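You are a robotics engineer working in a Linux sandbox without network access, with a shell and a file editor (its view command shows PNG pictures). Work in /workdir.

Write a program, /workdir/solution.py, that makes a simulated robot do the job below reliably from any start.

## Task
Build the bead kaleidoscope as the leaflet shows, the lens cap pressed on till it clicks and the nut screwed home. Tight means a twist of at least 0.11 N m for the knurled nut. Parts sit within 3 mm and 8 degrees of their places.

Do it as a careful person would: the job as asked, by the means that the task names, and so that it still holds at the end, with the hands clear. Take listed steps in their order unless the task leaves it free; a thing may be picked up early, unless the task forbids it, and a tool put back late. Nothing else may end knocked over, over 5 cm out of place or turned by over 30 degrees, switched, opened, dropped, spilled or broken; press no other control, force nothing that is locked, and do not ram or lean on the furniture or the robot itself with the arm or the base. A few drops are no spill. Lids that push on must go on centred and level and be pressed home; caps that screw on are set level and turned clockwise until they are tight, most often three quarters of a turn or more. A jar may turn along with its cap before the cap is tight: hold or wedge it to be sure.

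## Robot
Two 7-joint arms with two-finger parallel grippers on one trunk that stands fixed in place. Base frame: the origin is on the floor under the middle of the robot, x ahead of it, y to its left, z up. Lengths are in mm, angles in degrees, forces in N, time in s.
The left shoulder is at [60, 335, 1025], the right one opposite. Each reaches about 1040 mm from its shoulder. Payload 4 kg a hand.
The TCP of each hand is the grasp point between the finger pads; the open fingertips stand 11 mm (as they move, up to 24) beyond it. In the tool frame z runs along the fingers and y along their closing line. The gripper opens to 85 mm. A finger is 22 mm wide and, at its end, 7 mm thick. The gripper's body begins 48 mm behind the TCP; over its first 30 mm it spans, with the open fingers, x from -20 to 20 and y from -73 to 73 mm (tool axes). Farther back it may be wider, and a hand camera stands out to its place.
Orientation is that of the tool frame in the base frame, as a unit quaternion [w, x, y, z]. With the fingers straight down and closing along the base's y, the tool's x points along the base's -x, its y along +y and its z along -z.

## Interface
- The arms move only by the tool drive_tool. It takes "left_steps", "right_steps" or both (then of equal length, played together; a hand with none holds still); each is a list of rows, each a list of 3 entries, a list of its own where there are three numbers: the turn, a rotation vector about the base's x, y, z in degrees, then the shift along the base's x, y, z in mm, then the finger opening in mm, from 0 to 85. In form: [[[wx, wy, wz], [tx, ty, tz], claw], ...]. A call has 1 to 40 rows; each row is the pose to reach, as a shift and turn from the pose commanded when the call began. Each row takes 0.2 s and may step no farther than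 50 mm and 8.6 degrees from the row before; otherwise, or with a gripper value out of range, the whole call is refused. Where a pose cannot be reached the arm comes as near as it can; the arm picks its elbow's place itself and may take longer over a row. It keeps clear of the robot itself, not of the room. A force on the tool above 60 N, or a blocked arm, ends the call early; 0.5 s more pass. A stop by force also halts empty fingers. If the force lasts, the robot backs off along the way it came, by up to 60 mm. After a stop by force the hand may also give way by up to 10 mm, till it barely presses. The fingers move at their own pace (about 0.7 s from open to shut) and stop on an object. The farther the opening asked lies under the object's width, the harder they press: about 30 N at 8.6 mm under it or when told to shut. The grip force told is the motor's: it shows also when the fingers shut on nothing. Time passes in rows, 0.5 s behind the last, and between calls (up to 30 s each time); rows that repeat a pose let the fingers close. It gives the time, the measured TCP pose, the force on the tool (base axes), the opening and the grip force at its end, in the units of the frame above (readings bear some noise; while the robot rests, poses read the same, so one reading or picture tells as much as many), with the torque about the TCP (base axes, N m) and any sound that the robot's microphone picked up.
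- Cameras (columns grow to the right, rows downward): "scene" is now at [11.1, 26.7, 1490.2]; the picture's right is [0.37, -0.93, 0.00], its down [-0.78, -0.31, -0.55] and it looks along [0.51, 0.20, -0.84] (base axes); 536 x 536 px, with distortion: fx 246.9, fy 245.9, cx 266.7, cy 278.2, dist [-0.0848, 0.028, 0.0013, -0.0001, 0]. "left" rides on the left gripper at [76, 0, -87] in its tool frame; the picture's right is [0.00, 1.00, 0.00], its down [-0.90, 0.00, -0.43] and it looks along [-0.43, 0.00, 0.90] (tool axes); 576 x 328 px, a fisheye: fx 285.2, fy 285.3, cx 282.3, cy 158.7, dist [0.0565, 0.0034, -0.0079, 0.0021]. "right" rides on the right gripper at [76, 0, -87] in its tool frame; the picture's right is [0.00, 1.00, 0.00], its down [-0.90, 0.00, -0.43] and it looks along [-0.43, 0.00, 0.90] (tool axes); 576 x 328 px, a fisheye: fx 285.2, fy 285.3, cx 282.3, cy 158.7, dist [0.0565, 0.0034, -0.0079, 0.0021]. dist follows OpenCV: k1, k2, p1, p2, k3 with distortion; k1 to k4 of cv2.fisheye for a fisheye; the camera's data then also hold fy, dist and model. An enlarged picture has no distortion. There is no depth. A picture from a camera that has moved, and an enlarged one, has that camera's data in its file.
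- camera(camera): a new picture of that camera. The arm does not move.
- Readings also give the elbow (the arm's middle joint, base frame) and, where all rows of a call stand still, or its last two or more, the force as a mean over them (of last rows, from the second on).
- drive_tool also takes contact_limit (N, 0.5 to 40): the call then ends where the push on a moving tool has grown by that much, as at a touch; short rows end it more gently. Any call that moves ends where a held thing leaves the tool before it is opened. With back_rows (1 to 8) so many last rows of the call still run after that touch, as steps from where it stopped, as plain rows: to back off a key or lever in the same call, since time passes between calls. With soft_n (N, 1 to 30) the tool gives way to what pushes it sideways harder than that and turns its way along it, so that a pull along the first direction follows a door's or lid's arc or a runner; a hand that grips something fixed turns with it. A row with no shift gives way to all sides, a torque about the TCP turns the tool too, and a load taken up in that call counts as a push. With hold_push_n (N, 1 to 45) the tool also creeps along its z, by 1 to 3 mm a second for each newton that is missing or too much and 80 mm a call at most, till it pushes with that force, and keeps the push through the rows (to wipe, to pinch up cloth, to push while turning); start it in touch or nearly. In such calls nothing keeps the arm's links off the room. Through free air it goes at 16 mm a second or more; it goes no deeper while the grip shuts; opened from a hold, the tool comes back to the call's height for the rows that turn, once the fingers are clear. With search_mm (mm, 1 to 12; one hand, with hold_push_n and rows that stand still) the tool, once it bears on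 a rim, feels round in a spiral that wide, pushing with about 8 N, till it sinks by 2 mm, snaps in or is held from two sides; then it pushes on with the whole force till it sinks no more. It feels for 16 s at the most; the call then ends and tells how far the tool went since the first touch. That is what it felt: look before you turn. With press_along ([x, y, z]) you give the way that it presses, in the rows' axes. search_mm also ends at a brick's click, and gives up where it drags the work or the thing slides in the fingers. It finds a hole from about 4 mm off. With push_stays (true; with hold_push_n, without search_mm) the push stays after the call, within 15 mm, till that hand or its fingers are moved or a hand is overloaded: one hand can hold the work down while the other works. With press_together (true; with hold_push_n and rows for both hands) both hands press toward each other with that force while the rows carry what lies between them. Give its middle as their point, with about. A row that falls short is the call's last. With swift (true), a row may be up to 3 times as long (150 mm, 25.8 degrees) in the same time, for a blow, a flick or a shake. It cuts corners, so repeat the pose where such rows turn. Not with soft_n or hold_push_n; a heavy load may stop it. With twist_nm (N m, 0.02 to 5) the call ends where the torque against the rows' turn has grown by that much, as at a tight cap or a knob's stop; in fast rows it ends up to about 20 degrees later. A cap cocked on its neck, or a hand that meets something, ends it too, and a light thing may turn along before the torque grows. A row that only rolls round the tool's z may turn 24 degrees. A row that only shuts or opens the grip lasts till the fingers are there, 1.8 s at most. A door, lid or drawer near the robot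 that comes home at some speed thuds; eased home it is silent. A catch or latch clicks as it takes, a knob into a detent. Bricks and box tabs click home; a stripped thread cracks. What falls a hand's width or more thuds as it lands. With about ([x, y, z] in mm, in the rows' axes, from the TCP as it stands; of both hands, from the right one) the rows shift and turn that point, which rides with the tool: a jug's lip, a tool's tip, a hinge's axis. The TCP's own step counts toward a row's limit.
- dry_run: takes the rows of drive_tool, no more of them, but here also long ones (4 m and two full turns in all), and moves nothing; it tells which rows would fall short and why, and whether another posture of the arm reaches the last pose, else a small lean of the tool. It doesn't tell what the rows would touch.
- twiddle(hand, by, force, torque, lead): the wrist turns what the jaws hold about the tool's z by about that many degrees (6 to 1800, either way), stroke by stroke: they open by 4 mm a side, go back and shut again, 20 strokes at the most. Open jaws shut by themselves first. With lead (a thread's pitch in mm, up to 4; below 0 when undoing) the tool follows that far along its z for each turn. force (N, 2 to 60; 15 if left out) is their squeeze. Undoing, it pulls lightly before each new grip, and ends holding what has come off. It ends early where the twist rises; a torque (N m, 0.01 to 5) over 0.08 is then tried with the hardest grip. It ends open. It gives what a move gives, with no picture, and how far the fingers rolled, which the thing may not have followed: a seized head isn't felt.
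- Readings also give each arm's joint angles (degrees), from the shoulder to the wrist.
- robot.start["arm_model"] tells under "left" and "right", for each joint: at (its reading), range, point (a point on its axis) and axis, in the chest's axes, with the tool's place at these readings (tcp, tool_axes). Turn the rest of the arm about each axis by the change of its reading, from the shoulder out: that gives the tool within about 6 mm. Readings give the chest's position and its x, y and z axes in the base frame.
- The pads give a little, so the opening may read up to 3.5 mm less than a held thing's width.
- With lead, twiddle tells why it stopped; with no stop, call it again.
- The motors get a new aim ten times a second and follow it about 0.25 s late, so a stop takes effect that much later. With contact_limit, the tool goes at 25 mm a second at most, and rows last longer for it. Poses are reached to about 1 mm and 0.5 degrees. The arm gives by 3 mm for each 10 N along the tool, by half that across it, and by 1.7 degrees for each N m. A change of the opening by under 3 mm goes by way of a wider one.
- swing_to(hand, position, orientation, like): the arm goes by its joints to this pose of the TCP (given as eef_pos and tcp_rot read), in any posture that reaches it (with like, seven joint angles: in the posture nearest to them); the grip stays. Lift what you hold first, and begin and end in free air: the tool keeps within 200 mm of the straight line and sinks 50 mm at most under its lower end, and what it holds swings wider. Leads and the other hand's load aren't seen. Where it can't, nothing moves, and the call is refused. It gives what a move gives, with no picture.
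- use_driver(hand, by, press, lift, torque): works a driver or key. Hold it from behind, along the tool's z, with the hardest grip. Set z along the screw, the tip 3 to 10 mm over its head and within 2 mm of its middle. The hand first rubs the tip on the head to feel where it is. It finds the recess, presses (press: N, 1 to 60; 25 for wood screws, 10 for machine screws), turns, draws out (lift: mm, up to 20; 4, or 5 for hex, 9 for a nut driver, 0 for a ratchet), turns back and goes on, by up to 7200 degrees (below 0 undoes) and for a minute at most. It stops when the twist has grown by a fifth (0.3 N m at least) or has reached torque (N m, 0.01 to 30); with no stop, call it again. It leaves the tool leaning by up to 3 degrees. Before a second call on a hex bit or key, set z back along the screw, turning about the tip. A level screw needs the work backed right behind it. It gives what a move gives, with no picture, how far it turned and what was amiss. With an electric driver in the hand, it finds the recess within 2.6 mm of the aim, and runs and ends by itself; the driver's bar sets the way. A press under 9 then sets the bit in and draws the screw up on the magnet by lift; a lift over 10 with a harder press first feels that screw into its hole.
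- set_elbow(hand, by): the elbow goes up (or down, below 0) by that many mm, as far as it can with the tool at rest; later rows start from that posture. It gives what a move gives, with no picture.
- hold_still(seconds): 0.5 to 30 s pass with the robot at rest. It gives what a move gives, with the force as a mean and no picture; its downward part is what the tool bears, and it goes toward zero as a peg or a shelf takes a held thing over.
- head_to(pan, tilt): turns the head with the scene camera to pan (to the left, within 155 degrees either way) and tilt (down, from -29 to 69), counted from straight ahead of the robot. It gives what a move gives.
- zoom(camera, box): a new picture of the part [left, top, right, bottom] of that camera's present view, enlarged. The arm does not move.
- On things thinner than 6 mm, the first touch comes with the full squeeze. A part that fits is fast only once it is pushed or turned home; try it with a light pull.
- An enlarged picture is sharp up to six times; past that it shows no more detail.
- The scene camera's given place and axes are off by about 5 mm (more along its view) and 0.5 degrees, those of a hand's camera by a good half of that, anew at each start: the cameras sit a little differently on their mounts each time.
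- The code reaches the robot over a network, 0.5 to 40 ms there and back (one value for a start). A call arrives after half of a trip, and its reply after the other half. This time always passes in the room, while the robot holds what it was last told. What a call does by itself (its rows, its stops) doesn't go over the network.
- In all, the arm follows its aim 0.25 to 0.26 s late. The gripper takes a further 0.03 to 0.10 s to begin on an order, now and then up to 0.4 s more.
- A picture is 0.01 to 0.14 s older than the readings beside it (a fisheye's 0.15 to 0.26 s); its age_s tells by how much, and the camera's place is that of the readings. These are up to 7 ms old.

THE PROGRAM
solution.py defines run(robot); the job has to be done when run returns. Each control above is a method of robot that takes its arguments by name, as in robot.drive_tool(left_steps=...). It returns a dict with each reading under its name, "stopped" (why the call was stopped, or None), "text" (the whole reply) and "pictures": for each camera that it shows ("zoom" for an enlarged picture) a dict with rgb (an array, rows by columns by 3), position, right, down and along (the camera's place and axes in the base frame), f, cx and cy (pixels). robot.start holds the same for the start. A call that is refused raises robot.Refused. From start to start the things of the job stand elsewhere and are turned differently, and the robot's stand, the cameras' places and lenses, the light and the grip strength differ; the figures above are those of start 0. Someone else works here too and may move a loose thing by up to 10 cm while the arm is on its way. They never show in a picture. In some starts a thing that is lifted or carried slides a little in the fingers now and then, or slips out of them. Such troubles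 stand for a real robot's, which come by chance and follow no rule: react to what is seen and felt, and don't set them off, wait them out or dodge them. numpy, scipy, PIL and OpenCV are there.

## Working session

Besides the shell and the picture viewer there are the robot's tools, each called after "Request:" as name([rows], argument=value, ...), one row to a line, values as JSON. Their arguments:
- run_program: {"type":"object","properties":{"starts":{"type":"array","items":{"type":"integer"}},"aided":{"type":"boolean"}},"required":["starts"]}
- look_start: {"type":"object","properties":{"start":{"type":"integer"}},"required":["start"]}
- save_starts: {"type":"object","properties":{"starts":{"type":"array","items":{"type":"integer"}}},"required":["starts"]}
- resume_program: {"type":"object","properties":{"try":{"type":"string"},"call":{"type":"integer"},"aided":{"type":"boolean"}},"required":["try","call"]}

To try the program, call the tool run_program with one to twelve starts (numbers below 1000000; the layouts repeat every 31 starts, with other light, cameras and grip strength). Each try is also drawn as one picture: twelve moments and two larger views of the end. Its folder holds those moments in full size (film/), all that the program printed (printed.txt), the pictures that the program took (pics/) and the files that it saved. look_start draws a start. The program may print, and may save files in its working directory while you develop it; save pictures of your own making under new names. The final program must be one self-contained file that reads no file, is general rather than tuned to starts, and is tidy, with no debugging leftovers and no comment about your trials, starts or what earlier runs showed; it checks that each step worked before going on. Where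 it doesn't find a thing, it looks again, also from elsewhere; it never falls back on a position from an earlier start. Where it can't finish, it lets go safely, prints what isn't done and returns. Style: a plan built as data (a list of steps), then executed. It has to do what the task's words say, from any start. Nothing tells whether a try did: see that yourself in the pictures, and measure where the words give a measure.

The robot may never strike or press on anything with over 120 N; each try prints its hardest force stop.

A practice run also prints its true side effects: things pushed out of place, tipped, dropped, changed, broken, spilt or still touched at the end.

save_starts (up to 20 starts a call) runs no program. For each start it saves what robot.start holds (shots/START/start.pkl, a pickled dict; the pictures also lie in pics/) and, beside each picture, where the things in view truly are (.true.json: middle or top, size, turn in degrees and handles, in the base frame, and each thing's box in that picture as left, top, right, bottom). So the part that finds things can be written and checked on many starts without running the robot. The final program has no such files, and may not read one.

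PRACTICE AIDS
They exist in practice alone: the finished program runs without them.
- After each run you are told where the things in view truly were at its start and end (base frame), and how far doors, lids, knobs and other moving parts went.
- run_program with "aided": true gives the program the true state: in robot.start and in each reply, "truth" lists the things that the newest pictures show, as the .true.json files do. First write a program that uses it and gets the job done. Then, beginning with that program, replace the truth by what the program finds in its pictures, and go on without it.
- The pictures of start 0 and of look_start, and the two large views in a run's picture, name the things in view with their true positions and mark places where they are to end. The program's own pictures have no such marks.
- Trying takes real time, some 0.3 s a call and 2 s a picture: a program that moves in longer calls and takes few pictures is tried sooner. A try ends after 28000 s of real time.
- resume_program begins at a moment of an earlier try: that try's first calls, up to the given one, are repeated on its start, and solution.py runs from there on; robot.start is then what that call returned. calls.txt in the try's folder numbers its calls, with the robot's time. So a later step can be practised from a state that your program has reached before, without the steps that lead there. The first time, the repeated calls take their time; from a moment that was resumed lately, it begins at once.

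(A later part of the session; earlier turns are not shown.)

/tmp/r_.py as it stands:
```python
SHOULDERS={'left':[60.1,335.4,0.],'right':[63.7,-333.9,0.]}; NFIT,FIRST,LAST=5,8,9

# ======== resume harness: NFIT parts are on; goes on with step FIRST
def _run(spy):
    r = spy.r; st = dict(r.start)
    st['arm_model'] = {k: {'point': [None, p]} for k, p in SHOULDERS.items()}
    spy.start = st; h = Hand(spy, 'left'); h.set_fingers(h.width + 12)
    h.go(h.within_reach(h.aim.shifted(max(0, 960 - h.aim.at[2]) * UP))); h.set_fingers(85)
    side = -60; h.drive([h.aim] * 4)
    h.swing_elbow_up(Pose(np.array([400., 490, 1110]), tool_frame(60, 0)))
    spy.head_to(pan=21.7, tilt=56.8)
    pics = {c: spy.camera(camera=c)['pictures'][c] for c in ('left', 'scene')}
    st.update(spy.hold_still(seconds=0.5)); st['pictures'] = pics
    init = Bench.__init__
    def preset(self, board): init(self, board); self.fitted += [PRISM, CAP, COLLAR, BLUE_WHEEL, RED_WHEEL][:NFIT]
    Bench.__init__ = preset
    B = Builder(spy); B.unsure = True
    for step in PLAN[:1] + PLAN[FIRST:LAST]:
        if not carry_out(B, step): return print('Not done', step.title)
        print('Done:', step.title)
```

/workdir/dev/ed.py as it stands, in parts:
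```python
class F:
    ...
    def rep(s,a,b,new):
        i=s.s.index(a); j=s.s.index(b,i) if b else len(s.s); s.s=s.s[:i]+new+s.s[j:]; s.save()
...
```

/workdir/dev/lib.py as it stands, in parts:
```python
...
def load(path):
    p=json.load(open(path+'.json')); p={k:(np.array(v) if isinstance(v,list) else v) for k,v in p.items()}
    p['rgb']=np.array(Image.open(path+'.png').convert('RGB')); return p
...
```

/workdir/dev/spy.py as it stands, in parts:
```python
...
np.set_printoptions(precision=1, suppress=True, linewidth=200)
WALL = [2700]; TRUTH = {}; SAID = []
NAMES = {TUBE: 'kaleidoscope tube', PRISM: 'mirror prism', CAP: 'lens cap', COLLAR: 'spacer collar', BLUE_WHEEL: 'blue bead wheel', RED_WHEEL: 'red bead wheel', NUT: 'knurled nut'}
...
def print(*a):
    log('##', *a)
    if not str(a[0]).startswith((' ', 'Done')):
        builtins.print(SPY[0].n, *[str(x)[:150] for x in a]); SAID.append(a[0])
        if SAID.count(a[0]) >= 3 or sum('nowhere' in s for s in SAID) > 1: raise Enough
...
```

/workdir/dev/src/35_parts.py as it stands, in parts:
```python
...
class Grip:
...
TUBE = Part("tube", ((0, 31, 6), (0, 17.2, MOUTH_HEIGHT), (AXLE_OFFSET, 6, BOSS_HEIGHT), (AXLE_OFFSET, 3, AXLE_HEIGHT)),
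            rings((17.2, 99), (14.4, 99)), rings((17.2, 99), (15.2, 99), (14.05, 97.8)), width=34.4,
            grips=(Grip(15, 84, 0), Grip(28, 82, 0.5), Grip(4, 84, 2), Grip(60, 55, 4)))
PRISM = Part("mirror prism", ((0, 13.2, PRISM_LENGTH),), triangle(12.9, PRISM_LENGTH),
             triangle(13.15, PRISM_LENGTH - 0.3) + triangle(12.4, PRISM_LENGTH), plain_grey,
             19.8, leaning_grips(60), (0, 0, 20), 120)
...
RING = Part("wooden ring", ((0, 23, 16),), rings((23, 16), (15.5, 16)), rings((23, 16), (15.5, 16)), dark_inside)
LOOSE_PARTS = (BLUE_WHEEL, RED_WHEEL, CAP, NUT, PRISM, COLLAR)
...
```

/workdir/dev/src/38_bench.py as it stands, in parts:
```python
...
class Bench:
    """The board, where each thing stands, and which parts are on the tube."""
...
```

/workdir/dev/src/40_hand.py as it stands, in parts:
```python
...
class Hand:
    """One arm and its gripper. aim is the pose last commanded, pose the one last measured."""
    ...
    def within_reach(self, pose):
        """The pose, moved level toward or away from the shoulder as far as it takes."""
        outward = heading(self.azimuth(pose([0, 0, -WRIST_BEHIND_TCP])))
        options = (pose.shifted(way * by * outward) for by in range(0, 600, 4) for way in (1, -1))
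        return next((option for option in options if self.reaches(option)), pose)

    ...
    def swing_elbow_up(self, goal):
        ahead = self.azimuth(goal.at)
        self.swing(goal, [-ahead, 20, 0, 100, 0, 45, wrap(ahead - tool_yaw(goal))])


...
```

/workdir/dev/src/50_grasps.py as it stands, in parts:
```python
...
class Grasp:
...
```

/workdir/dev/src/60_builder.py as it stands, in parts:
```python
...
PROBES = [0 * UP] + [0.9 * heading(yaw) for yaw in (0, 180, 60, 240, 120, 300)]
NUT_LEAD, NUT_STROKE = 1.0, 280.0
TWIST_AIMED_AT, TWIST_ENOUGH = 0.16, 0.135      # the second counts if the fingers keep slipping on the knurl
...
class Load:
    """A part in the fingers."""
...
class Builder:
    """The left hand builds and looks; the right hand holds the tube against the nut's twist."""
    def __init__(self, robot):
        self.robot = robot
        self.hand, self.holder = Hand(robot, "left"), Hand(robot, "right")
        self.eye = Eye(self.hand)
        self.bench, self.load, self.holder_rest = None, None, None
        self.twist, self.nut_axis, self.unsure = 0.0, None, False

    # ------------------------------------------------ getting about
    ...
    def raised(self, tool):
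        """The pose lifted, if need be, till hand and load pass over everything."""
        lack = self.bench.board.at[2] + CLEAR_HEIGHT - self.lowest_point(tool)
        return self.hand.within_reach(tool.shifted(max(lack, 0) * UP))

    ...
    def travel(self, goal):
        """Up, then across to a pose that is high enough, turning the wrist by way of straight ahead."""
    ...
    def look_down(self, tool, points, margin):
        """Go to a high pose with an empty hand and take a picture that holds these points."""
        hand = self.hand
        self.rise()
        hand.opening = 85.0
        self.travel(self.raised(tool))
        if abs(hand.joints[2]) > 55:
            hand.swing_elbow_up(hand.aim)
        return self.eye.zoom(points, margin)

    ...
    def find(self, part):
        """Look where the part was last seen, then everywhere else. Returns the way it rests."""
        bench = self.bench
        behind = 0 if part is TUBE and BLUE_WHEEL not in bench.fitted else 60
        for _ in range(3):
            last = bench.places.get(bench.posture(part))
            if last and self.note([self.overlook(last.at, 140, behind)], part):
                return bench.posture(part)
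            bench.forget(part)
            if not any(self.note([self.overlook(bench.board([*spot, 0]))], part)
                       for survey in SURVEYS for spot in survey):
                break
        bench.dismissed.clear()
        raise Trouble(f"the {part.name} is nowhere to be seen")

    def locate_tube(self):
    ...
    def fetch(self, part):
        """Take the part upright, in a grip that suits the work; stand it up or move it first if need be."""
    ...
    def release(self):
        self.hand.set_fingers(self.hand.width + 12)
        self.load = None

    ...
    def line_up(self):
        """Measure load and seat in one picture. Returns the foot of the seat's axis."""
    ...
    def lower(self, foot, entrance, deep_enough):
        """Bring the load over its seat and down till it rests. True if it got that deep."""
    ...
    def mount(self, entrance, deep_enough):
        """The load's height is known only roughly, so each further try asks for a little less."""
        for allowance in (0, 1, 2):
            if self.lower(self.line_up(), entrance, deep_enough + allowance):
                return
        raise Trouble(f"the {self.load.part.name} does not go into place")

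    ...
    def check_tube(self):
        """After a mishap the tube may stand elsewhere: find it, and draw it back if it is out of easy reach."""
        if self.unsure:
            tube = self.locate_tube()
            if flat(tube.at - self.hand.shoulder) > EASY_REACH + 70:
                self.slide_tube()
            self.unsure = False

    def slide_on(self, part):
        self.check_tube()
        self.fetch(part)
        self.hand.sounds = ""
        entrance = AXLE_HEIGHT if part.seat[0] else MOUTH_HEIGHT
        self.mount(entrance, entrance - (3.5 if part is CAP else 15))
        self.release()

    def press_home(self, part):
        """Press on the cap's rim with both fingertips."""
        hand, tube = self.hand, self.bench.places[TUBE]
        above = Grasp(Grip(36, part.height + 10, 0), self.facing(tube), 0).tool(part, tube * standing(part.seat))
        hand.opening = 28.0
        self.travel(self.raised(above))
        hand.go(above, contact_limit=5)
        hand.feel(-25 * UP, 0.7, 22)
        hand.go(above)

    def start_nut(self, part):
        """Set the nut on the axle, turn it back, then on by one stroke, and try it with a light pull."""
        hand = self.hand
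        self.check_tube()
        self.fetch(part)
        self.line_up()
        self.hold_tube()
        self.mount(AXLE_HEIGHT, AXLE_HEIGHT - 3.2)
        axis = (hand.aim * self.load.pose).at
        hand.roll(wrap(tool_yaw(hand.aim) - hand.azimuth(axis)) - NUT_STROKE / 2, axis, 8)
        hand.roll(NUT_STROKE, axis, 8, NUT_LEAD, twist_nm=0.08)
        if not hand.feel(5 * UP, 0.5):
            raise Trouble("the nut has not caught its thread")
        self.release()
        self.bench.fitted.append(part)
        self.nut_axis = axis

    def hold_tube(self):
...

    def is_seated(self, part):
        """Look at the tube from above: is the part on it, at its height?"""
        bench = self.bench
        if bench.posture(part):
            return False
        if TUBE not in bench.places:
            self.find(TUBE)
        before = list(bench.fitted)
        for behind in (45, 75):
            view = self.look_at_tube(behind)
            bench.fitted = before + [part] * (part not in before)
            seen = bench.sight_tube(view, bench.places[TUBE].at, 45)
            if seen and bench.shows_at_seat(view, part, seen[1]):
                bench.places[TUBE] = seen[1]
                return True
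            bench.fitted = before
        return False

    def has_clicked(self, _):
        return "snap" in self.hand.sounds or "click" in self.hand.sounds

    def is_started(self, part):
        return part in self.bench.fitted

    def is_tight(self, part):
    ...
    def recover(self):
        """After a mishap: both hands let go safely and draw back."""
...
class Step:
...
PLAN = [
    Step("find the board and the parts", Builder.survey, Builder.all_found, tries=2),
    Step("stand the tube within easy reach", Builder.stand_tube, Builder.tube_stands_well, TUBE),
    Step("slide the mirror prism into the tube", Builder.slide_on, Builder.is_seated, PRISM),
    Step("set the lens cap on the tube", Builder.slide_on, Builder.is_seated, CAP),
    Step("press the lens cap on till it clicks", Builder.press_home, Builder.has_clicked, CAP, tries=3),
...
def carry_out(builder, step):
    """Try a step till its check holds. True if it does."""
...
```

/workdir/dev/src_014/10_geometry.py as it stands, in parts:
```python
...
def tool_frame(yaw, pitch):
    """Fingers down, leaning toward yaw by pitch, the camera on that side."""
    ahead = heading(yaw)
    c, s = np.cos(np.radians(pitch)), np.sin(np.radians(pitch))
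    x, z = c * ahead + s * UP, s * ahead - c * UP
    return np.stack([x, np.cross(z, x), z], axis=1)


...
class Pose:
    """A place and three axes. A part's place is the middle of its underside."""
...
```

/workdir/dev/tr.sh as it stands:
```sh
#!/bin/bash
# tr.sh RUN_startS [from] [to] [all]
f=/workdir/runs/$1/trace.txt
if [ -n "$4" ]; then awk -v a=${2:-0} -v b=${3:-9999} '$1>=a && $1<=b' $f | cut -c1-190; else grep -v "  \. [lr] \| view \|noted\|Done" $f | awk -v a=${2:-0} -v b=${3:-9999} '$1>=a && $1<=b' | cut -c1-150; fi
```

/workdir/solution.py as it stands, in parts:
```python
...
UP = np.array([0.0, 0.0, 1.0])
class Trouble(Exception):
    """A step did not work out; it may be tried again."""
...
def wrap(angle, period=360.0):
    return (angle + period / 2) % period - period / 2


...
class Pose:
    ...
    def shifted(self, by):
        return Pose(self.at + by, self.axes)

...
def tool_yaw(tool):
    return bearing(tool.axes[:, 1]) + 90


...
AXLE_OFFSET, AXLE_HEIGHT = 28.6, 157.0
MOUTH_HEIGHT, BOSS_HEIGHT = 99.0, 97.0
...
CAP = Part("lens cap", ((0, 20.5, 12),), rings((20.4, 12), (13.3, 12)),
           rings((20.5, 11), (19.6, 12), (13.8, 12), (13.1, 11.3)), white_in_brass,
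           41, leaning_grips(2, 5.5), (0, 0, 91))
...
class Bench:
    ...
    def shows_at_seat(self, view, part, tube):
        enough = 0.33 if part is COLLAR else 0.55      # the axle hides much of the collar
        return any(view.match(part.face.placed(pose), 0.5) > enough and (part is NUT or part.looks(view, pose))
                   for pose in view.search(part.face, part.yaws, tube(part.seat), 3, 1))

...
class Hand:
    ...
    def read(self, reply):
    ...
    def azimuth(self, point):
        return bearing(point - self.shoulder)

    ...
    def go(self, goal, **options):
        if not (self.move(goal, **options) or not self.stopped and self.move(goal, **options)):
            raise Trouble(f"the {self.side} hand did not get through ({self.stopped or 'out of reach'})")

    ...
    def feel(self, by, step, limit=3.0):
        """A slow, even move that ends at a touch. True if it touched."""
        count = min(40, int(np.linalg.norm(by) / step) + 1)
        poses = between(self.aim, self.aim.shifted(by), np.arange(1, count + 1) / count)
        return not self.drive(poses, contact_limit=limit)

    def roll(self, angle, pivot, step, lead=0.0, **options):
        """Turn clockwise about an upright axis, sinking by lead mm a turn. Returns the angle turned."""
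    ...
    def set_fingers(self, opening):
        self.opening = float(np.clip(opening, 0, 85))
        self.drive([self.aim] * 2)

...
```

```bash
cd /workdir/dev; cat ed.py rs.sh mk.sh; cat > e.py <<'EOF'
from ed import F
f=F('src/60_builder.py')
f.rep('''        self.twist, self.nut_axis, self.unsure = 0.0, None, False
''','''        self.twist, self.nut_axis, self.unsure, self.cap_left = 0.0, None, False, None
''')
f.rep("if abs(hand.joints[2]) > 55:","if abs(hand.joints[2]) > 55 or abs(hand.joints[4]) > 100:")
f.rep('''    def slide_on(self, part):
        self.check_tube()
        self.fetch(part)
        self.hand.sounds = ""
        entrance = AXLE_HEIGHT if part.seat[0] else MOUTH_HEIGHT
        self.mount(entrance, entrance - (3.5 if part is CAP else 15))
        self.release()
''','''    def slide_on(self, part):
        self.check_tube()
        self.fetch(part)
        entrance = AXLE_HEIGHT if part.seat[0] else MOUTH_HEIGHT
        self.mount(entrance, entrance - 15)
        self.release()

    def set_cap(self, part):
        """Set the cap over the tube's mouth. If the last try left it cocked there, take it off first."""
        hand = self.hand
        if self.cap_left and not self.has_clicked(part):
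            (load, tool), self.cap_left = self.cap_left, None
            hand.opening = load.width + 12
            self.travel(self.raised(tool))
            hand.go(tool, contact_limit=4)
            hand.set_fingers(part.width - 10)
            self.load = load
            self.recover()
        self.check_tube()
        self.fetch(part)
        hand.sounds = ""
        self.mount(MOUTH_HEIGHT, MOUTH_HEIGHT - 4.8)
        self.cap_left = self.load, hand.aim
        self.release()
''')
f.rep('''        self.mount(AXLE_HEIGHT, AXLE_HEIGHT - 3.2)
        axis = (hand.aim * self.load.pose).at
        hand.roll(wrap(tool_yaw(hand.aim) - hand.azimuth(axis)) - NUT_STROKE / 2, axis, 8)
        hand.roll(NUT_STROKE, axis, 8, NUT_LEAD, twist_nm=0.08)
        if not hand.feel(5 * UP, 0.5):
            raise Trouble("the nut has not caught its thread")
        self.release()
        self.bench.fitted.append(part)
        self.nut_axis = axis
''','''        for _ in range(3):
            self.lower(self.line_up(), AXLE_HEIGHT, np.inf)
            axis = (hand.aim * self.load.pose).at
            hand.roll(wrap(tool_yaw(hand.aim) - hand.azimuth(axis)) - NUT_STROKE / 2, axis, 8)
            hand.roll(NUT_STROKE, axis, 8, twist_nm=0.08, hold_push_n=3)
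            if hand.feel(6 * UP, 0.5, 6):
                self.bench.fitted.append(part)
                self.nut_axis = axis
                return self.release()
        raise Trouble("the nut does not catch its thread")
''')
f.rep('''    def is_seated(self, part):
        """Look at the tube from above: is the part on it, at its height?"""''','''    def is_seated(self, part, higher=0):
        """Look at the tube from above: is the part on it, at its height or by so much higher?"""''')
f.rep("bench.shows_at_seat(view, part, seen[1]):","bench.shows_at_seat(view, part, seen[1].shifted(higher * UP)):")
f.rep("        return part in self.bench.fitted\n","        return part in self.bench.fitted or self.is_seated(part, NUT_THREAD)\n")
f.rep("NUT_LEAD, NUT_STROKE = 1.0, 280.0","NUT_LEAD, NUT_THREAD, NUT_STROKE = 1.0, 6.5, 280.0")
f.rep('Step("set the lens cap on the tube", Builder.slide_on,','Step("set the lens cap on the tube", Builder.set_cap,')
EOF
python3 e.py; sed -i 's/WALL = \[2700\]/WALL = [4200]/' spy.py; ./mk.sh; python3 -c "import ast;ast.parse(open('/workdir/solution.py').read())"
```

```text
class F:
    def __init__(s,p): s.p='/workdir/dev/'+p; s.s=open(s.p).read()
    def sub(s,old,new):
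        assert s.s.count(old)==1,(old,s.s.count(old)); s.s=s.s.replace(old,new); s.save()
    def rep(s,a,b,new):
        i=s.s.index(a); j=s.s.index(b,i) if b else len(s.s); s.s=s.s[:i]+new+s.s[j:]; s.save()
    def save(s): open(s.p,'w').write(s.s)
#!/bin/bash
# rs.sh NFIT FIRST LAST [extra]
cd /workdir/dev; (echo "SHOULDERS={'left':[60.1,335.4,0.],'right':[63.7,-333.9,0.]}; NFIT,FIRST,LAST=$1,$2,$3"; cat r.py $4) > /tmp/r_.py; ./mk.sh /tmp/r_.py
#!/bin/bash
cd /workdir/dev; if [ "$1" = final ]; then cat src/*.py > ../solution.py; else cat src/*.py spy.py $1 > ../solution.py; fi; python3 -m py_compile ../solution.py; python3 -m pyflakes ../solution.py 2>/dev/null | grep -v redefinition; date
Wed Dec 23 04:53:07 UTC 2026Traceback (most recent call last):
  File "/workdir/dev/e.py", line 3, in <module>
    f.rep('''        self.twist, self.nut_axis, self.unsure = 0.0, None, False
    ~~~~~^^^^^^^^^^^^^^^^^^^^^^^^^^^^^^^^^^^^^^^^^^^^^^^^^^^^^^^^^^^^^^^^^^^^^
    ''','''        self.twist, self.nut_axis, self.unsure, self.cap_left = 0.0, None, False, None
    ^^^^^^^^^^^^^^^^^^^^^^^^^^^^^^^^^^^^^^^^^^^^^^^^^^^^^^^^^^^^^^^^^^^^^^^^^^^^^^^^^^^^^^^^^^^^^
    ''')
    ^^^^
TypeError: F.rep() missing 1 required positional argument: 'new'
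```

```bash
cd /workdir/dev; sed -i 's/f\.rep(/f.sub(/' e.py; python3 e.py; ./mk.sh; cat r.py; grep -n "TOOK knurled\|Done: put the red" ../runs/022_start40/trace.txt ../runs/022_start50/trace.txt | cut -c1-120; sed -n '1,3p;57,59p' ../runs/022_start63/calls.txt | cut -c1-150
```

```text
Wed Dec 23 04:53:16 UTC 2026

# ======== resume harness: NFIT parts are on; goes on with step FIRST
def _run(spy):
    r = spy.r; st = dict(r.start)
    st['arm_model'] = {k: {'point': [None, p]} for k, p in SHOULDERS.items()}
    spy.start = st; h = Hand(spy, 'left'); h.set_fingers(h.width + 12)
    h.go(h.within_reach(h.aim.shifted(max(0, 960 - h.aim.at[2]) * UP))); h.set_fingers(85)
    side = -60; h.drive([h.aim] * 4)
    h.swing_elbow_up(Pose(np.array([400., 490, 1110]), tool_frame(60, 0)))
    spy.head_to(pan=21.7, tilt=56.8)
    pics = {c: spy.camera(camera=c)['pictures'][c] for c in ('left', 'scene')}
    st.update(spy.hold_still(seconds=0.5)); st['pictures'] = pics
    init = Bench.__init__
    def preset(self, board): init(self, board); self.fitted += [PRISM, CAP, COLLAR, BLUE_WHEEL, RED_WHEEL][:NFIT]
    Bench.__init__ = preset
    B = Builder(spy); B.unsure = True
    for step in PLAN[:1] + PLAN[FIRST:LAST]:
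        if not carry_out(B, step): return print('Not done', step.title)
        print('Done:', step.title)
../runs/022_start40/trace.txt:223:159  314 1502 ## Done: put the red wheel on the axle
../runs/022_start40/trace.txt:276:198  388 1804 TOOK knurled nut p36 l6 t0 y-20 [-13.    0.   30.2] w 26.0
../runs/022_start40/trace.txt:296:213  421 1888 TOOK knurled nut p0 l2 t0 y40 [-0.9  0.  26. ] w 26.2
../runs/022_start50/trace.txt:206:147  283 1360 ## Done: put the red wheel on the axle
../runs/022_start50/trace.txt:219:156  301 1437 TOOK knurled nut p0 l2 t0 y10 [ 0.7  0.  25.4] w 25.5
../runs/022_start50/trace.txt:270:195  385 1755 TOOK knurled nut p0 l2 t0 y0 [ 0.9  0.  25.3] w 25.9
1 8.2 s swing_to
2 9.2 s drive_tool
3 14.8 s swing_to
57 115.8 s drive_tool
58 117.1 s drive_tool
59 119.0 s drive_tool
```

```bash
cd /workdir/dev; ./rs.sh 5 8 11
```

```text
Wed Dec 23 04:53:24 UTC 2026
```

Request:
resume_program(try="runs/022_start50", call=147, aided=true)

```text
start 50: the program ran to its end; ended at 488 s after 110 calls; force stops 0; side effects: none; picture: runs/023_start50/film.png
truly, at the start (base frame, mm): kaleidoscope tube middle [680.0, 402.0, 817.0], turned 30.0 degrees; mirror prism middle [579.0, 378.0, 778.0], turned -179.0 degrees; spacer collar middle [543.0, 290.0, 746.0], turned -150.0 degrees; blue bead wheel middle [752.0, 124.0, 747.0], turned 99.0 degrees; red bead wheel middle [737.0, 313.0, 747.0], turned 125.0 degrees; lens cap middle [641.0, 267.0, 745.0], turned -52.0 degrees; knurled nut middle [518.0, 390.0, 746.0], turned 86.0 degrees; kaleidoscope leaflet middle [776.0, 592.0, 863.0], turned -44.0 degrees
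truly, at the end (base frame, mm): kaleidoscope tube middle [561.0, 473.0, 817.0], turned 42.0 degrees; spacer collar middle [581.0, 491.0, 844.0], turned -148.0 degrees; blue bead wheel middle [580.0, 491.0, 859.0], turned 158.0 degrees; red bead wheel middle [580.0, 491.0, 876.0], turned 167.0 degrees; lens cap middle [560.0, 472.0, 836.0], turned -12.0 degrees; knurled nut middle [580.0, 491.0, 893.0], turned -155.0 degrees; blue bead board middle [672.0, 311.0, 742.0], turned -45.0 degrees
twist 0.16 wall 1116
```

```bash
cd /workdir/dev; n=$(grep "lowered True height 15" ../runs/023_start50/trace.txt | head -1 | awk '{print $1}'); ./tr.sh 023_start50 $((n-2)) $((n+12)) all | cut -c1-175; grep -c . ../runs/023_start50/trace.txt; ./tr.sh 023_start50 | tail -12
```

```text
 44  352  624  . l 2 (conta, 3) [579.0, 489.6, 933.7] F [0.5, 0.4, -0.9] Tz -0.01 w 25.5 22.8 j [-18  37  -2  75   1  68 -22]  
 45  353  627  . l 2 [580.1, 490.2, 935.5] F [-0.5, 0.6, -1.1] Tz 0.01 w 25.5 22.5 j [-18  37  -2  75   1  68 -22]  
 46  356  639  . l 20 (conta, 3) [580.9, 490.1, 920.7] F [-1.6, -1.3, -0.3] Tz -0.02 w 25.5 23.1 j [-18  38  -2  76   1  66 -22] in row 12 (left hand): the force on the tool c
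 46  356  639 lowered True height 154.9 (([581., 490., 894.]), 113.0, 0) (([557.5, 471.9, 739. ]), 37.0, 0)
 47  359  656  . l 15 [580.8, 489.3, 921.0] F [-0.9, -0.9, 2.2] Tz 0.01 w 25.5 23.1 j [  -1   39   29   78  -19   68 -125]  
 48  367  696  . l 36 (twist, 0.08) [581.2, 489.4, 917.6] F [-3.0, -2.2, 3.4] Tz 0.03 w 25.5 22.9 j [-37  44 -38  75  27  71 121]  
 49  369  706  . l 13 (conta, 6) [580.7, 489.5, 917.6] F [-1.5, -0.4, -0.6] Tz 0.01 w 25.5 22.7 j [-37  44 -38  75  27  71 121] in row 8 (left hand): the force on the tool cha
 50  370  709  . l 2 [581.6, 489.8, 917.6] F [0.7, 0.6, -0.2] Tz 0.0 w 37.5 0.1 j [-37  44 -38  75  27  71 121]  
 50  370  709 ## Done: start the knurled nut on its thread
 51  371  715  . l 2 (conta, 5) [582.6, 490.9, 909.6] F [0.2, 0.4, 0.7] Tz -0.01 w 39.7 0.0 j [-37  44 -38  76  28  69 120]  
 52  376  732  . l 13 [582.7, 490.5, 910.3] F [0.2, 0.7, 0.3] Tz 0.01 w 39.7 0.0 j [  15   51   66   79  -47   79 -106]  
 53  377  735  . l 2 [582.8, 490.2, 910.4] F [0.3, -1.6, 1.5] Tz 0.02 w 26.1 25.0 j [  14   51   66   78  -47   80 -106]  
 54  382  757  . l 13 (twist, 0.08) [582.5, 491.2, 909.4] F [-1.8, 1.4, 1.4] Tz 0.0 w 26.1 24.6 j [-47  55 -66  76  50  79 106]  
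 55  383  761  . l 2 [583.1, 490.1, 908.6] F [0.7, -0.4, -0.5] Tz 0.0 w 39.9 0.0 j [-47  55 -66  75  50  80 106]  
 56  384  764  . l 2 (conta, 5) [583.1, 490.1, 908.6] F [-0.3, 0.2, 0.5] Tz -0.02 w 39.9 0.0 j [-47  55 -66  75  50  80 106]  
 57  388  781  . l 13 [582.6, 489.9, 909.3] F [-0.3, 0.3, 0.2] Tz 0.02 w 39.9 0.1 j [  17   56   74   79  -53   84 -102]  
 58  389  784  . l 2 [582.3, 490.0, 909.5] F [0.0, 0.4, -0.2] Tz -0.02 w 26.4 24.5 j [  17   56   74   78  -53   84 -102]  
125
 24  315  496 TUBE [557.8 471.1 739.7] 38 (err, ([ 0.3, -0.8,  0.7]), 1, tilt, 0)
 26  318  511 found knurled nut [518.3 389.5 739.7] 0 (err, ([ 0.3, -0.5,  0.7]), , tilt, 0)
 29  326  535 close True knurled nut [519.3 389.8 739.7] 0 (err, ([ 1.3, -0.2,  0.7]), , tilt, 0)
 33  333  544 TOOK knurled nut p0 l2 t0 y10 [ 0.1  0.  26.1] w 25.5
 36  337  569 load [ 0.2  0.1 26.1] moved [0.1 0.1 0. ] [561.5 474.4 916.1] 28 (err, ([0.5, 0.4, 0.1]), , tilt, 0)
 36  337  569 seat [580.8 489.8 739.7] match 0.88 [558.4 472.  739.7] 38 (err, ([0.8, 0.2, 0.7]), 1, tilt, 0)
 42  349  611 load [ 0.2  0.3 26.1] moved [-0.1  0.2  0. ] [561.9 475.5 915.7] 28 (err, ([0.9, 0.5, 0.7]), , tilt, 0)
 42  349  611 seat [580.5 489.6 739.7] match 0.85 [558.1 471.8 739.7] 38 (err, ([ 0.5, -0.1,  0.7]), 1, tilt, 0)
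 46  356  639 lowered True height 154.9 (([581., 490., 894.]), 113.0, 0) (([557.5, 471.9, 739. ]), 37.0, 0)
100  467 1080 twist 0.16333333333333333
109  485 1114 SEATED knurled nut True [559.5 471.  739.7] 44 (err, ([-0.1, -0.8,  0.7]), 2, tilt, 0) (([580., 491., 886.]), -155.0, 0)
```

```bash
cd /workdir/dev; python3 - <<'EOF'
import pickle,numpy as np
v=pickle.load(open('/workdir/runs/022_start63/view013.pkl','rb')); st=v['state']
def c(x): return [np.round(a,4).tolist() for a in x]
s='''
BOARD=%r; PLACES=%r; LOAD=%r
def _run(spy):
    r = spy.r; st = dict(r.start)
    st['arm_model'] = {k: {'point': [None, p]} for k, p in {'left':[60.1,335.4,0.],'right':[63.7,-333.9,0.]}.items()}
    spy.start = st; h = Hand(spy, 'left'); tool = h.pose; h.set_fingers(h.width + 12)
    h.go(h.within_reach(h.aim.shifted(max(0, 960 - h.aim.at[2]) * UP))); h.set_fingers(85)
    h.swing_elbow_up(Pose(np.array([400., 490, 1110]), tool_frame(60, 0)))
    pics = {'left': spy.camera(camera='left')['pictures']['left']}
    st.update(spy.hold_still(seconds=0.5)); st['pictures'] = pics
    P = lambda x: Pose(np.array(x[0]), Rotation.from_matrix(x[1]).as_matrix())
    B = Builder(spy); B.bench = Bench(P(BOARD)); B.bench.fitted += [PRISM]; B.holder_rest = B.holder.pose
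    for p in (TUBE, *LOOSE_PARTS, RING):
        if p.name in PLACES: B.bench.places[p] = P(PLACES[p.name])
    B.cap_left = Load(CAP, P(LOAD), Grasp(Grip(36, 2, 0), 50, 57), tool, 41.6), tool
    for step in PLAN[3:6]:
        if not carry_out(B, step): return print('Not done', step.title)
        print('Done:', step.title)
'''%(c(st['board']),{k:c(x) for k,x in st['places'].items()},c(st['load'][1:]))
open('/tmp/h63.py','w').write(s)
EOF
./mk.sh /tmp/h63.py
```

```text
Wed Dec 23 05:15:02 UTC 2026
```

Request:
resume_program(try="runs/022_start63", call=67, aided=true)

```text
start 63: the program ran to its end; ended at 264 s after 73 calls; force stops 0; side effects: none; picture: runs/024_start63/film.png
truly, at the start (base frame, mm): kaleidoscope tube middle [730.0, 286.0, 817.0], turned -28.0 degrees; mirror prism middle [569.0, 420.0, 778.0], turned -24.0 degrees; spacer collar middle [774.0, 338.0, 746.0], turned 73.0 degrees; blue bead wheel middle [657.0, 218.0, 747.0], turned -147.0 degrees; red bead wheel middle [764.0, 124.0, 747.0], turned -174.0 degrees; lens cap middle [726.0, 398.0, 745.0], turned -71.0 degrees; knurled nut middle [676.0, 462.0, 746.0], turned -120.0 degrees; blue bead board middle [672.0, 311.0, 742.0], turned -45.0 degrees
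truly, at the end (base frame, mm): kaleidoscope tube middle [569.0, 311.0, 817.0], turned 24.0 degrees; spacer collar middle [594.0, 322.0, 844.0], turned 95.0 degrees; blue bead wheel middle [657.0, 218.0, 747.0], turned -147.0 degrees; red bead wheel middle [764.0, 124.0, 747.0], turned -174.0 degrees; lens cap middle [567.0, 311.0, 836.0], turned -96.0 degrees; knurled nut middle [676.0, 462.0, 746.0], turned -120.0 degrees; blue bead board middle [672.0, 311.0, 742.0], turned -45.0 degrees
twist 0.00 wall 469
```

```bash
cd /workdir/dev; ./tr.sh 024_start63 0 58; ./mk.sh
```

```text
 16  162  229 PUT [560.9 446.8 769.6]
 20  167  247 TUBE [567.5 310.6 739.3] 25 (err, ([0.2, 0.3, 0.3]), 0, tilt, 0)
 22  169  262 found lens cap [567.7 448.  739.3] 0 (err, ([ 0.7, -0. ,  0.3]), , tilt, 0)
 25  179  284 close True lens cap [566.7 447.7 739.3] 0 (err, ([-0.3, -0.3,  0.3]), , tilt, 0)
 29  185  290 TOOK lens cap p36 l2 t0 y10 [-11.2   0.   25. ] w 41.7
 32  189  309 load [-11.4   0.1  24.8] moved [-0.2  0.1 -0.2] [533.1 295.4 913.7] 15 (err, ([ 0.1, -0.6, -0.3]), , tilt, 0)
 32  189  309 seat [567.7 310.3 739.3] match 0.89 [567.7 310.3 739.3] 25 (err, ([0.3, 0.1, 0.3]), 0, tilt, 0)
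 40  204  330 lowered True height 92.1 (([567., 310., 831.]), -96.0, 0) (([567.3, 310.2, 739. ]), 25.0, 0)
 44  207  342 SEATED lens cap True [568.  310.4 739.3] 26 (err, ([0.7, 0.2, 0.3]), 1, tilt, 0) (([567., 310., 831.]), -96.0, 0)
 51  223  371 found spacer collar [775.2 338.6 739.3] 0 (err, ([1.2, 0.6, 0.3]), , tilt, 0)
 54  232  393 close True spacer collar [773.7 337.9 739.3] 0 (err, ([-0.3, -0.1,  0.3]), , tilt, 0)
 58  238  398 TOOK spacer collar p36 l2 t0 y0 [-10.2   0.   25.7] w 12.9
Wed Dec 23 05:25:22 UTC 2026
```

Request:
run_program(starts=[63,40,65,66,67,68,69,70,71,72,73,74], aided=true)

```text
start 63: the program ran to its end; ended at 486 s after 264 calls; force stops 0; side effects: none; picture: runs/025_start63/film.png
truly, at the start (base frame, mm): kaleidoscope tube middle [730.0, 286.0, 817.0], turned -28.0 degrees; mirror prism middle [569.0, 420.0, 778.0], turned -24.0 degrees; spacer collar middle [774.0, 338.0, 746.0], turned 73.0 degrees; blue bead wheel middle [657.0, 218.0, 747.0], turned -147.0 degrees; red bead wheel middle [764.0, 124.0, 747.0], turned -174.0 degrees; lens cap middle [726.0, 398.0, 745.0], turned -71.0 degrees; knurled nut middle [676.0, 462.0, 746.0], turned -120.0 degrees; blue bead board middle [672.0, 311.0, 742.0], turned -45.0 degrees
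truly, at the end (base frame, mm): kaleidoscope tube middle [569.0, 311.0, 817.0], turned 24.0 degrees; mirror prism middle [572.0, 311.0, 798.0], turned 24.0 degrees; spacer collar middle [593.0, 322.0, 844.0], turned 94.0 degrees; blue bead wheel middle [593.0, 321.0, 859.0], turned -112.0 degrees; red bead wheel middle [593.0, 321.0, 876.0], turned -129.0 degrees; lens cap middle [568.0, 310.0, 836.0], turned -97.0 degrees; knurled nut middle [593.0, 322.0, 893.0], turned 92.0 degrees; blue bead board middle [672.0, 311.0, 742.0], turned -45.0 degrees
twist 0.17 wall 1784

start 40: the program ran to its end; ended at 539 s after 263 calls; force stops 0; side effects: none; picture: runs/025_start40/film.png
truly, at the start (base frame, mm): kaleidoscope tube middle [737.0, 187.0, 817.0], turned -28.0 degrees; mirror prism middle [452.0, 425.0, 778.0], turned 130.0 degrees; spacer collar middle [561.0, 210.0, 737.0], turned -122.0 degrees; blue bead wheel middle [811.0, 251.0, 747.0], turned -46.0 degrees; red bead wheel middle [624.0, 282.0, 747.0], turned -56.0 degrees; lens cap middle [578.0, 528.0, 745.0], turned -85.0 degrees; knurled nut middle [687.0, 450.0, 746.0], turned 116.0 degrees; blue bead board middle [643.0, 346.0, 742.0], turned -46.0 degrees
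truly, at the end (base frame, mm): kaleidoscope tube middle [591.0, 366.0, 817.0], turned 37.0 degrees; mirror prism middle [587.0, 368.0, 798.0], turned 124.0 degrees; spacer collar middle [612.0, 382.0, 844.0], turned -122.0 degrees; blue bead wheel middle [612.0, 382.0, 859.0], turned 1.0 degrees; red bead wheel middle [612.0, 382.0, 876.0], turned -9.0 degrees; lens cap middle [590.0, 365.0, 836.0], turned -8.0 degrees; knurled nut middle [612.0, 382.0, 893.0], turned -97.0 degrees; blue bead board middle [643.0, 346.0, 742.0], turned -46.0 degrees
165 start the knurled nut on its thread: the knurled nut slipped from the fingers
twist 0.16 wall 2035

start 65: the program ran to its end; ended at 650 s after 325 calls; force stops 0; side effects: none; picture: runs/025_start65/film.png
truly, at the start (base frame, mm): kaleidoscope tube middle [702.0, 351.0, 817.0], turned 89.0 degrees; mirror prism middle [450.0, 433.0, 747.0], turned -141.0 degrees; spacer collar middle [625.0, 368.0, 746.0], turned 57.0 degrees; blue bead wheel middle [825.0, 200.0, 747.0], turned -47.0 degrees; red bead wheel middle [724.0, 108.0, 747.0], turned 79.0 degrees; lens cap middle [700.0, 236.0, 745.0], turned 126.0 degrees; knurled nut middle [518.0, 430.0, 746.0], turned 53.0 degrees; kaleidoscope leaflet middle [852.0, 505.0, 863.0], turned -52.0 degrees; blue bead board middle [658.0, 298.0, 742.0], turned -47.0 degrees
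truly, at the end (base frame, mm): kaleidoscope tube middle [589.0, 265.0, 817.0], turned 33.0 degrees; mirror prism middle [592.0, 265.0, 798.0], turned 4.0 degrees; spacer collar middle [611.0, 279.0, 844.0], turned 90.0 degrees; blue bead wheel middle [611.0, 279.0, 859.0], turned 0.0 degrees; red bead wheel middle [611.0, 279.0, 876.0], turned 135.0 degrees; lens cap middle [588.0, 264.0, 836.0], turned 78.0 degrees; knurled nut middle [611.0, 280.0, 893.0], turned 69.0 degrees; blue bead board middle [658.0, 298.0, 742.0], turned -47.0 degrees
40 slide the mirror prism into the tube: the left hand did not get through (stopped in row 10 (left hand): the held thing left the tool; the commanded po
93 set the lens cap on the tube: the lens cap is not where it was seen
176 put the blue wheel on the axle: the left hand did not get through (stopped in row 4 (left hand): the held thing left the tool; the commanded pose is n
243 start the knurled nut on its thread: the left hand did not get through (stopped in row 7 (left hand): the held thing left the tool; the commanded pose
twist 0.17 wall 2348

start 66: the program ran to its end; ended at 565 s after 283 calls; force stops 0; side effects: none; picture: runs/025_start66/film.png
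truly, at the start (base frame, mm): kaleidoscope tube middle [762.0, 348.0, 817.0], turned -143.0 degrees; mirror prism middle [613.0, 407.0, 778.0], turned 86.0 degrees; spacer collar middle [461.0, 358.0, 746.0], turned -140.0 degrees; blue bead wheel middle [841.0, 219.0, 747.0], turned -45.0 degrees; red bead wheel middle [709.0, 161.0, 747.0], turned -43.0 degrees; lens cap middle [611.0, 288.0, 745.0], turned -101.0 degrees; knurled nut middle [529.0, 477.0, 746.0], turned -68.0 degrees; blue bead board middle [672.0, 311.0, 742.0], turned -45.0 degrees
truly, at the end (base frame, mm): kaleidoscope tube middle [644.0, 300.0, 817.0], turned 32.0 degrees; mirror prism middle [641.0, 302.0, 798.0], turned 120.0 degrees; spacer collar middle [666.0, 314.0, 844.0], turned -69.0 degrees; blue bead wheel middle [666.0, 314.0, 859.0], turned -24.0 degrees; red bead wheel middle [666.0, 314.0, 876.0], turned 1.0 degrees; lens cap middle [643.0, 299.0, 836.0], turned -72.0 degrees; knurled nut middle [666.0, 314.0, 893.0], turned 0.0 degrees; blue bead board middle [672.0, 311.0, 742.0], turned -45.0 degrees
132 put the blue wheel on the axle: the blue wheel is not where it was seen
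twist 0.19 wall 2072

start 67: the program ran to its end; ended at 490 s after 262 calls; force stops 0; side effects: none; picture: runs/025_start67/film.png
truly, at the start (base frame, mm): kaleidoscope tube middle [679.0, 403.0, 817.0], turned 121.0 degrees; mirror prism middle [596.0, 524.0, 778.0], turned -27.0 degrees; spacer collar middle [627.0, 499.0, 746.0], turned -26.0 degrees; blue bead wheel middle [842.0, 225.0, 747.0], turned -42.0 degrees; red bead wheel middle [782.0, 302.0, 747.0], turned -32.0 degrees; lens cap middle [603.0, 238.0, 745.0], turned 178.0 degrees; knurled nut middle [644.0, 173.0, 746.0], turned 159.0 degrees
truly, at the end (base frame, mm): kaleidoscope tube middle [636.0, 367.0, 817.0], turned 34.0 degrees; mirror prism middle [639.0, 367.0, 798.0], turned 0.0 degrees; spacer collar middle [658.0, 382.0, 844.0], turned -41.0 degrees; blue bead wheel middle [658.0, 381.0, 859.0], turned 1.0 degrees; red bead wheel middle [658.0, 381.0, 876.0], turned -14.0 degrees; lens cap middle [635.0, 366.0, 836.0], turned -178.0 degrees; knurled nut middle [658.0, 382.0, 893.0], turned -108.0 degrees; blue bead board middle [667.0, 307.0, 742.0], turned -42.0 degrees
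twist 0.18 wall 1929

start 68: the program ran to its end; ended at 497 s after 237 calls; force stops 0; side effects: none; picture: runs/025_start68/film.png
truly, at the start (base frame, mm): kaleidoscope tube middle [584.0, 352.0, 817.0], turned 148.0 degrees; mirror prism middle [458.0, 325.0, 769.0], turned -128.0 degrees; spacer collar middle [542.0, 558.0, 746.0], turned -126.0 degrees; blue bead wheel middle [806.0, 255.0, 747.0], turned -45.0 degrees; red bead wheel middle [477.0, 418.0, 747.0], turned 13.0 degrees; lens cap middle [672.0, 454.0, 745.0], turned -71.0 degrees; knurled nut middle [663.0, 380.0, 746.0], turned 28.0 degrees; blue bead board middle [636.0, 346.0, 742.0], turned -45.0 degrees
truly, at the end (base frame, mm): kaleidoscope tube middle [594.0, 287.0, 817.0], turned 22.0 degrees; mirror prism middle [591.0, 283.0, 798.0], turned -130.0 degrees; spacer collar middle [619.0, 297.0, 844.0], turned -100.0 degrees; blue bead wheel middle [619.0, 297.0, 859.0], turned -9.0 degrees; red bead wheel middle [619.0, 297.0, 876.0], turned 46.0 degrees; lens cap middle [593.0, 287.0, 836.0], turned -80.0 degrees; knurled nut middle [619.0, 297.0, 893.0], turned 37.0 degrees; blue bead board middle [637.0, 346.0, 742.0], turned -45.0 degrees
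130 put the red wheel on the axle: the red wheel slipped from the fingers
twist 0.18 wall 1867

start 69: the program ran to its end; ended at 1133 s after 374 calls; force stops 1, the hardest at 83 N; side effects: none; picture: runs/025_start69/film.png
truly, at the start (base frame, mm): kaleidoscope tube middle [715.0, 393.0, 817.0], turned 99.0 degrees; mirror prism middle [453.0, 500.0, 769.0], turned 110.0 degrees; spacer collar middle [577.0, 421.0, 746.0], turned -11.0 degrees; blue bead wheel middle [853.0, 221.0, 747.0], turned 9.0 degrees; red bead wheel middle [764.0, 132.0, 747.0], turned -172.0 degrees; lens cap middle [635.0, 272.0, 745.0], turned -53.0 degrees; knurled nut middle [590.0, 364.0, 746.0], turned -83.0 degrees
truly, at the end (base frame, mm): kaleidoscope tube middle [628.0, 235.0, 817.0], turned -9.0 degrees; mirror prism middle [625.0, 239.0, 798.0], turned 83.0 degrees; spacer collar middle [653.0, 231.0, 844.0], turned -38.0 degrees; blue bead wheel middle [653.0, 232.0, 859.0], turned 8.0 degrees; red bead wheel middle [653.0, 232.0, 876.0], turned -169.0 degrees; lens cap middle [626.0, 236.0, 836.0], turned -97.0 degrees; knurled nut middle [654.0, 231.0, 899.0], turned 125.0 degrees; blue bead board middle [672.0, 311.0, 742.0], turned -45.0 degrees; kaleidoscope leaflet middle [925.0, 434.0, 863.0], turned -43.0 degrees
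54 set the lens cap on the tube: the lens cap is not where it was seen
189 start the knurled nut on its thread: the tube is not where it was seen
197 start the knurled nut on its thread: the left hand did not get through (stopped in row 8 (left hand): the force on the tool passed its limit at 83 N (
291 start the knurled nut on its thread: the knurled nut is nowhere to be seen
374 start the knurled nut on its thread: the knurled nut is nowhere to be seen
ABORTED
twist 0.00 wall 3588

start 70: the program ran to its end; ended at 487 s after 251 calls; force stops 0; side effects: none; picture: runs/025_start70/film.png
truly, at the start (base frame, mm): kaleidoscope tube middle [586.0, 276.0, 817.0], turned 2.0 degrees; mirror prism middle [523.0, 414.0, 778.0], turned -58.0 degrees; spacer collar middle [563.0, 401.0, 746.0], turned 141.0 degrees; blue bead wheel middle [802.0, 297.0, 747.0], turned -94.0 degrees; red bead wheel middle [701.0, 169.0, 747.0], turned -12.0 degrees; lens cap middle [467.0, 476.0, 745.0], turned 127.0 degrees; knurled nut middle [701.0, 410.0, 746.0], turned -71.0 degrees; blue bead board middle [633.0, 345.0, 742.0], turned -45.0 degrees; kaleidoscope leaflet middle [806.0, 586.0, 863.0], turned -54.0 degrees
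truly, at the end (base frame, mm): kaleidoscope tube middle [591.0, 283.0, 817.0], turned 34.0 degrees; mirror prism middle [591.0, 278.0, 798.0], turned -53.0 degrees; spacer collar middle [613.0, 298.0, 844.0], turned 165.0 degrees; blue bead wheel middle [613.0, 298.0, 859.0], turned -60.0 degrees; red bead wheel middle [613.0, 298.0, 876.0], turned 32.0 degrees; lens cap middle [590.0, 282.0, 836.0], turned 170.0 degrees; knurled nut middle [613.0, 298.0, 893.0], turned 79.0 degrees; blue bead board middle [633.0, 345.0, 742.0], turned -45.0 degrees
104 press the lens cap on till it clicks: the left hand did not get through (stopped in row 1 (left hand): the held thing left the tool; the commanded pos
twist 0.17 wall 1823

start 71: the program ran to its end; ended at 650 s after 335 calls; force stops 0; side effects: none; picture: runs/025_start71/film.png
truly, at the start (base frame, mm): kaleidoscope tube middle [737.0, 187.0, 817.0], turned -28.0 degrees; mirror prism middle [452.0, 425.0, 778.0], turned 130.0 degrees; spacer collar middle [561.0, 210.0, 737.0], turned -122.0 degrees; blue bead wheel middle [811.0, 251.0, 747.0], turned -46.0 degrees; red bead wheel middle [624.0, 282.0, 747.0], turned -56.0 degrees; lens cap middle [578.0, 528.0, 745.0], turned -85.0 degrees; knurled nut middle [687.0, 450.0, 746.0], turned 116.0 degrees; blue bead board middle [643.0, 346.0, 742.0], turned -46.0 degrees
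truly, at the end (base frame, mm): kaleidoscope tube middle [599.0, 334.0, 817.0], turned 35.0 degrees; mirror prism middle [597.0, 336.0, 798.0], turned 127.0 degrees; spacer collar middle [621.0, 349.0, 844.0], turned -122.0 degrees; blue bead wheel middle [620.0, 350.0, 859.0], turned 1.0 degrees; red bead wheel middle [620.0, 350.0, 876.0], turned -25.0 degrees; lens cap middle [598.0, 333.0, 836.0], turned 14.0 degrees; knurled nut middle [620.0, 349.0, 893.0], turned 128.0 degrees; blue bead board middle [643.0, 346.0, 742.0], turned -46.0 degrees
twist 0.22 wall 2211

start 72: the program ran to its end; ended at 533 s after 256 calls; force stops 0; side effects: none; picture: runs/025_start72/film.png
truly, at the start (base frame, mm): kaleidoscope tube middle [598.0, 266.0, 817.0], turned 152.0 degrees; mirror prism middle [482.0, 389.0, 778.0], turned 40.0 degrees; spacer collar middle [495.0, 317.0, 746.0], turned 107.0 degrees; blue bead wheel middle [843.0, 215.0, 747.0], turned -167.0 degrees; red bead wheel middle [680.0, 167.0, 747.0], turned -100.0 degrees; lens cap middle [430.0, 484.0, 736.0], turned -1.0 degrees; knurled nut middle [751.0, 256.0, 746.0], turned 69.0 degrees
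truly, at the end (base frame, mm): kaleidoscope tube middle [606.0, 293.0, 817.0], turned 20.0 degrees; mirror prism middle [606.0, 297.0, 798.0], turned 56.0 degrees; spacer collar middle [631.0, 303.0, 844.0], turned 90.0 degrees; blue bead wheel middle [632.0, 303.0, 859.0], turned -136.0 degrees; red bead wheel middle [632.0, 303.0, 876.0], turned -69.0 degrees; lens cap middle [605.0, 293.0, 836.0], turned 39.0 degrees; knurled nut middle [631.0, 303.0, 893.0], turned 47.0 degrees; blue bead board middle [661.0, 309.0, 742.0], turned -46.0 degrees
twist 0.17 wall 1876

start 73: the program ran to its end; ended at 574 s after 279 calls; force stops 0; side effects: none; picture: runs/025_start73/film.png
truly, at the start (base frame, mm): kaleidoscope tube middle [693.0, 402.0, 817.0], turned -47.0 degrees; mirror prism middle [484.0, 459.0, 778.0], turned 85.0 degrees; spacer collar middle [639.0, 292.0, 746.0], turned 81.0 degrees; blue bead wheel middle [718.0, 143.0, 747.0], turned -64.0 degrees; red bead wheel middle [590.0, 353.0, 747.0], turned 128.0 degrees; lens cap middle [743.0, 335.0, 745.0], turned -180.0 degrees; knurled nut middle [812.0, 122.0, 746.0], turned -150.0 degrees
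truly, at the end (base frame, mm): kaleidoscope tube middle [651.0, 221.0, 817.0], turned 28.0 degrees; mirror prism middle [647.0, 224.0, 798.0], turned 127.0 degrees; spacer collar middle [675.0, 234.0, 844.0], turned 120.0 degrees; blue bead wheel middle [674.0, 234.0, 859.0], turned -55.0 degrees; red bead wheel middle [674.0, 234.0, 876.0], turned 157.0 degrees; lens cap middle [650.0, 221.0, 836.0], turned -161.0 degrees; knurled nut middle [675.0, 234.0, 893.0], turned -19.0 degrees; blue bead board middle [672.0, 312.0, 742.0], turned -46.0 degrees
125 put the red wheel on the axle: the red wheel is not where it was seen
177 start the knurled nut on its thread: the left hand did not get through (stopped in row 2 (left hand): the held thing left the tool; the commanded pose
twist 0.16 wall 2123

start 74: the program ran to its end; ended at 328 s after 171 calls; force stops 0; side effects: scope red is still touched; picture: runs/025_start74/film.png
truly, at the start (base frame, mm): kaleidoscope tube middle [621.0, 247.0, 817.0], turned 116.0 degrees; mirror prism middle [558.0, 438.0, 778.0], turned 172.0 degrees; spacer collar middle [568.0, 391.0, 746.0], turned -97.0 degrees; blue bead wheel middle [859.0, 210.0, 747.0], turned -41.0 degrees; red bead wheel middle [721.0, 145.0, 747.0], turned 9.0 degrees; lens cap middle [674.0, 383.0, 745.0], turned 151.0 degrees; knurled nut middle [706.0, 297.0, 746.0], turned 32.0 degrees; blue bead board middle [683.0, 289.0, 742.0], turned -41.0 degrees
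truly, at the end (base frame, mm): kaleidoscope tube middle [591.0, 276.0, 817.0], turned 15.0 degrees; mirror prism middle [585.0, 275.0, 798.0], turned 165.0 degrees; spacer collar middle [617.0, 283.0, 844.0], turned -95.0 degrees; blue bead wheel middle [616.0, 283.0, 859.0], turned -13.0 degrees; red bead wheel middle [617.0, 283.0, 877.0], turned 40.0 degrees; lens cap middle [590.0, 275.0, 836.0], turned 167.0 degrees; knurled nut middle [706.0, 297.0, 746.0], turned 32.0 degrees; blue bead board middle [683.0, 289.0, 742.0], turned -41.0 degrees; kaleidoscope leaflet middle [858.0, 532.0, 863.0], turned -45.0 degrees
149 start the knurled nut on its thread: the fingers met something on their way down to the knurled nut
160 start the knurled nut on its thread: the fingers met something on their way down to the knurled nut
171 start the knurled nut on its thread: the fingers met something on their way down to the knurled nut
ABORTED
twist 0.00 wall 1475
```

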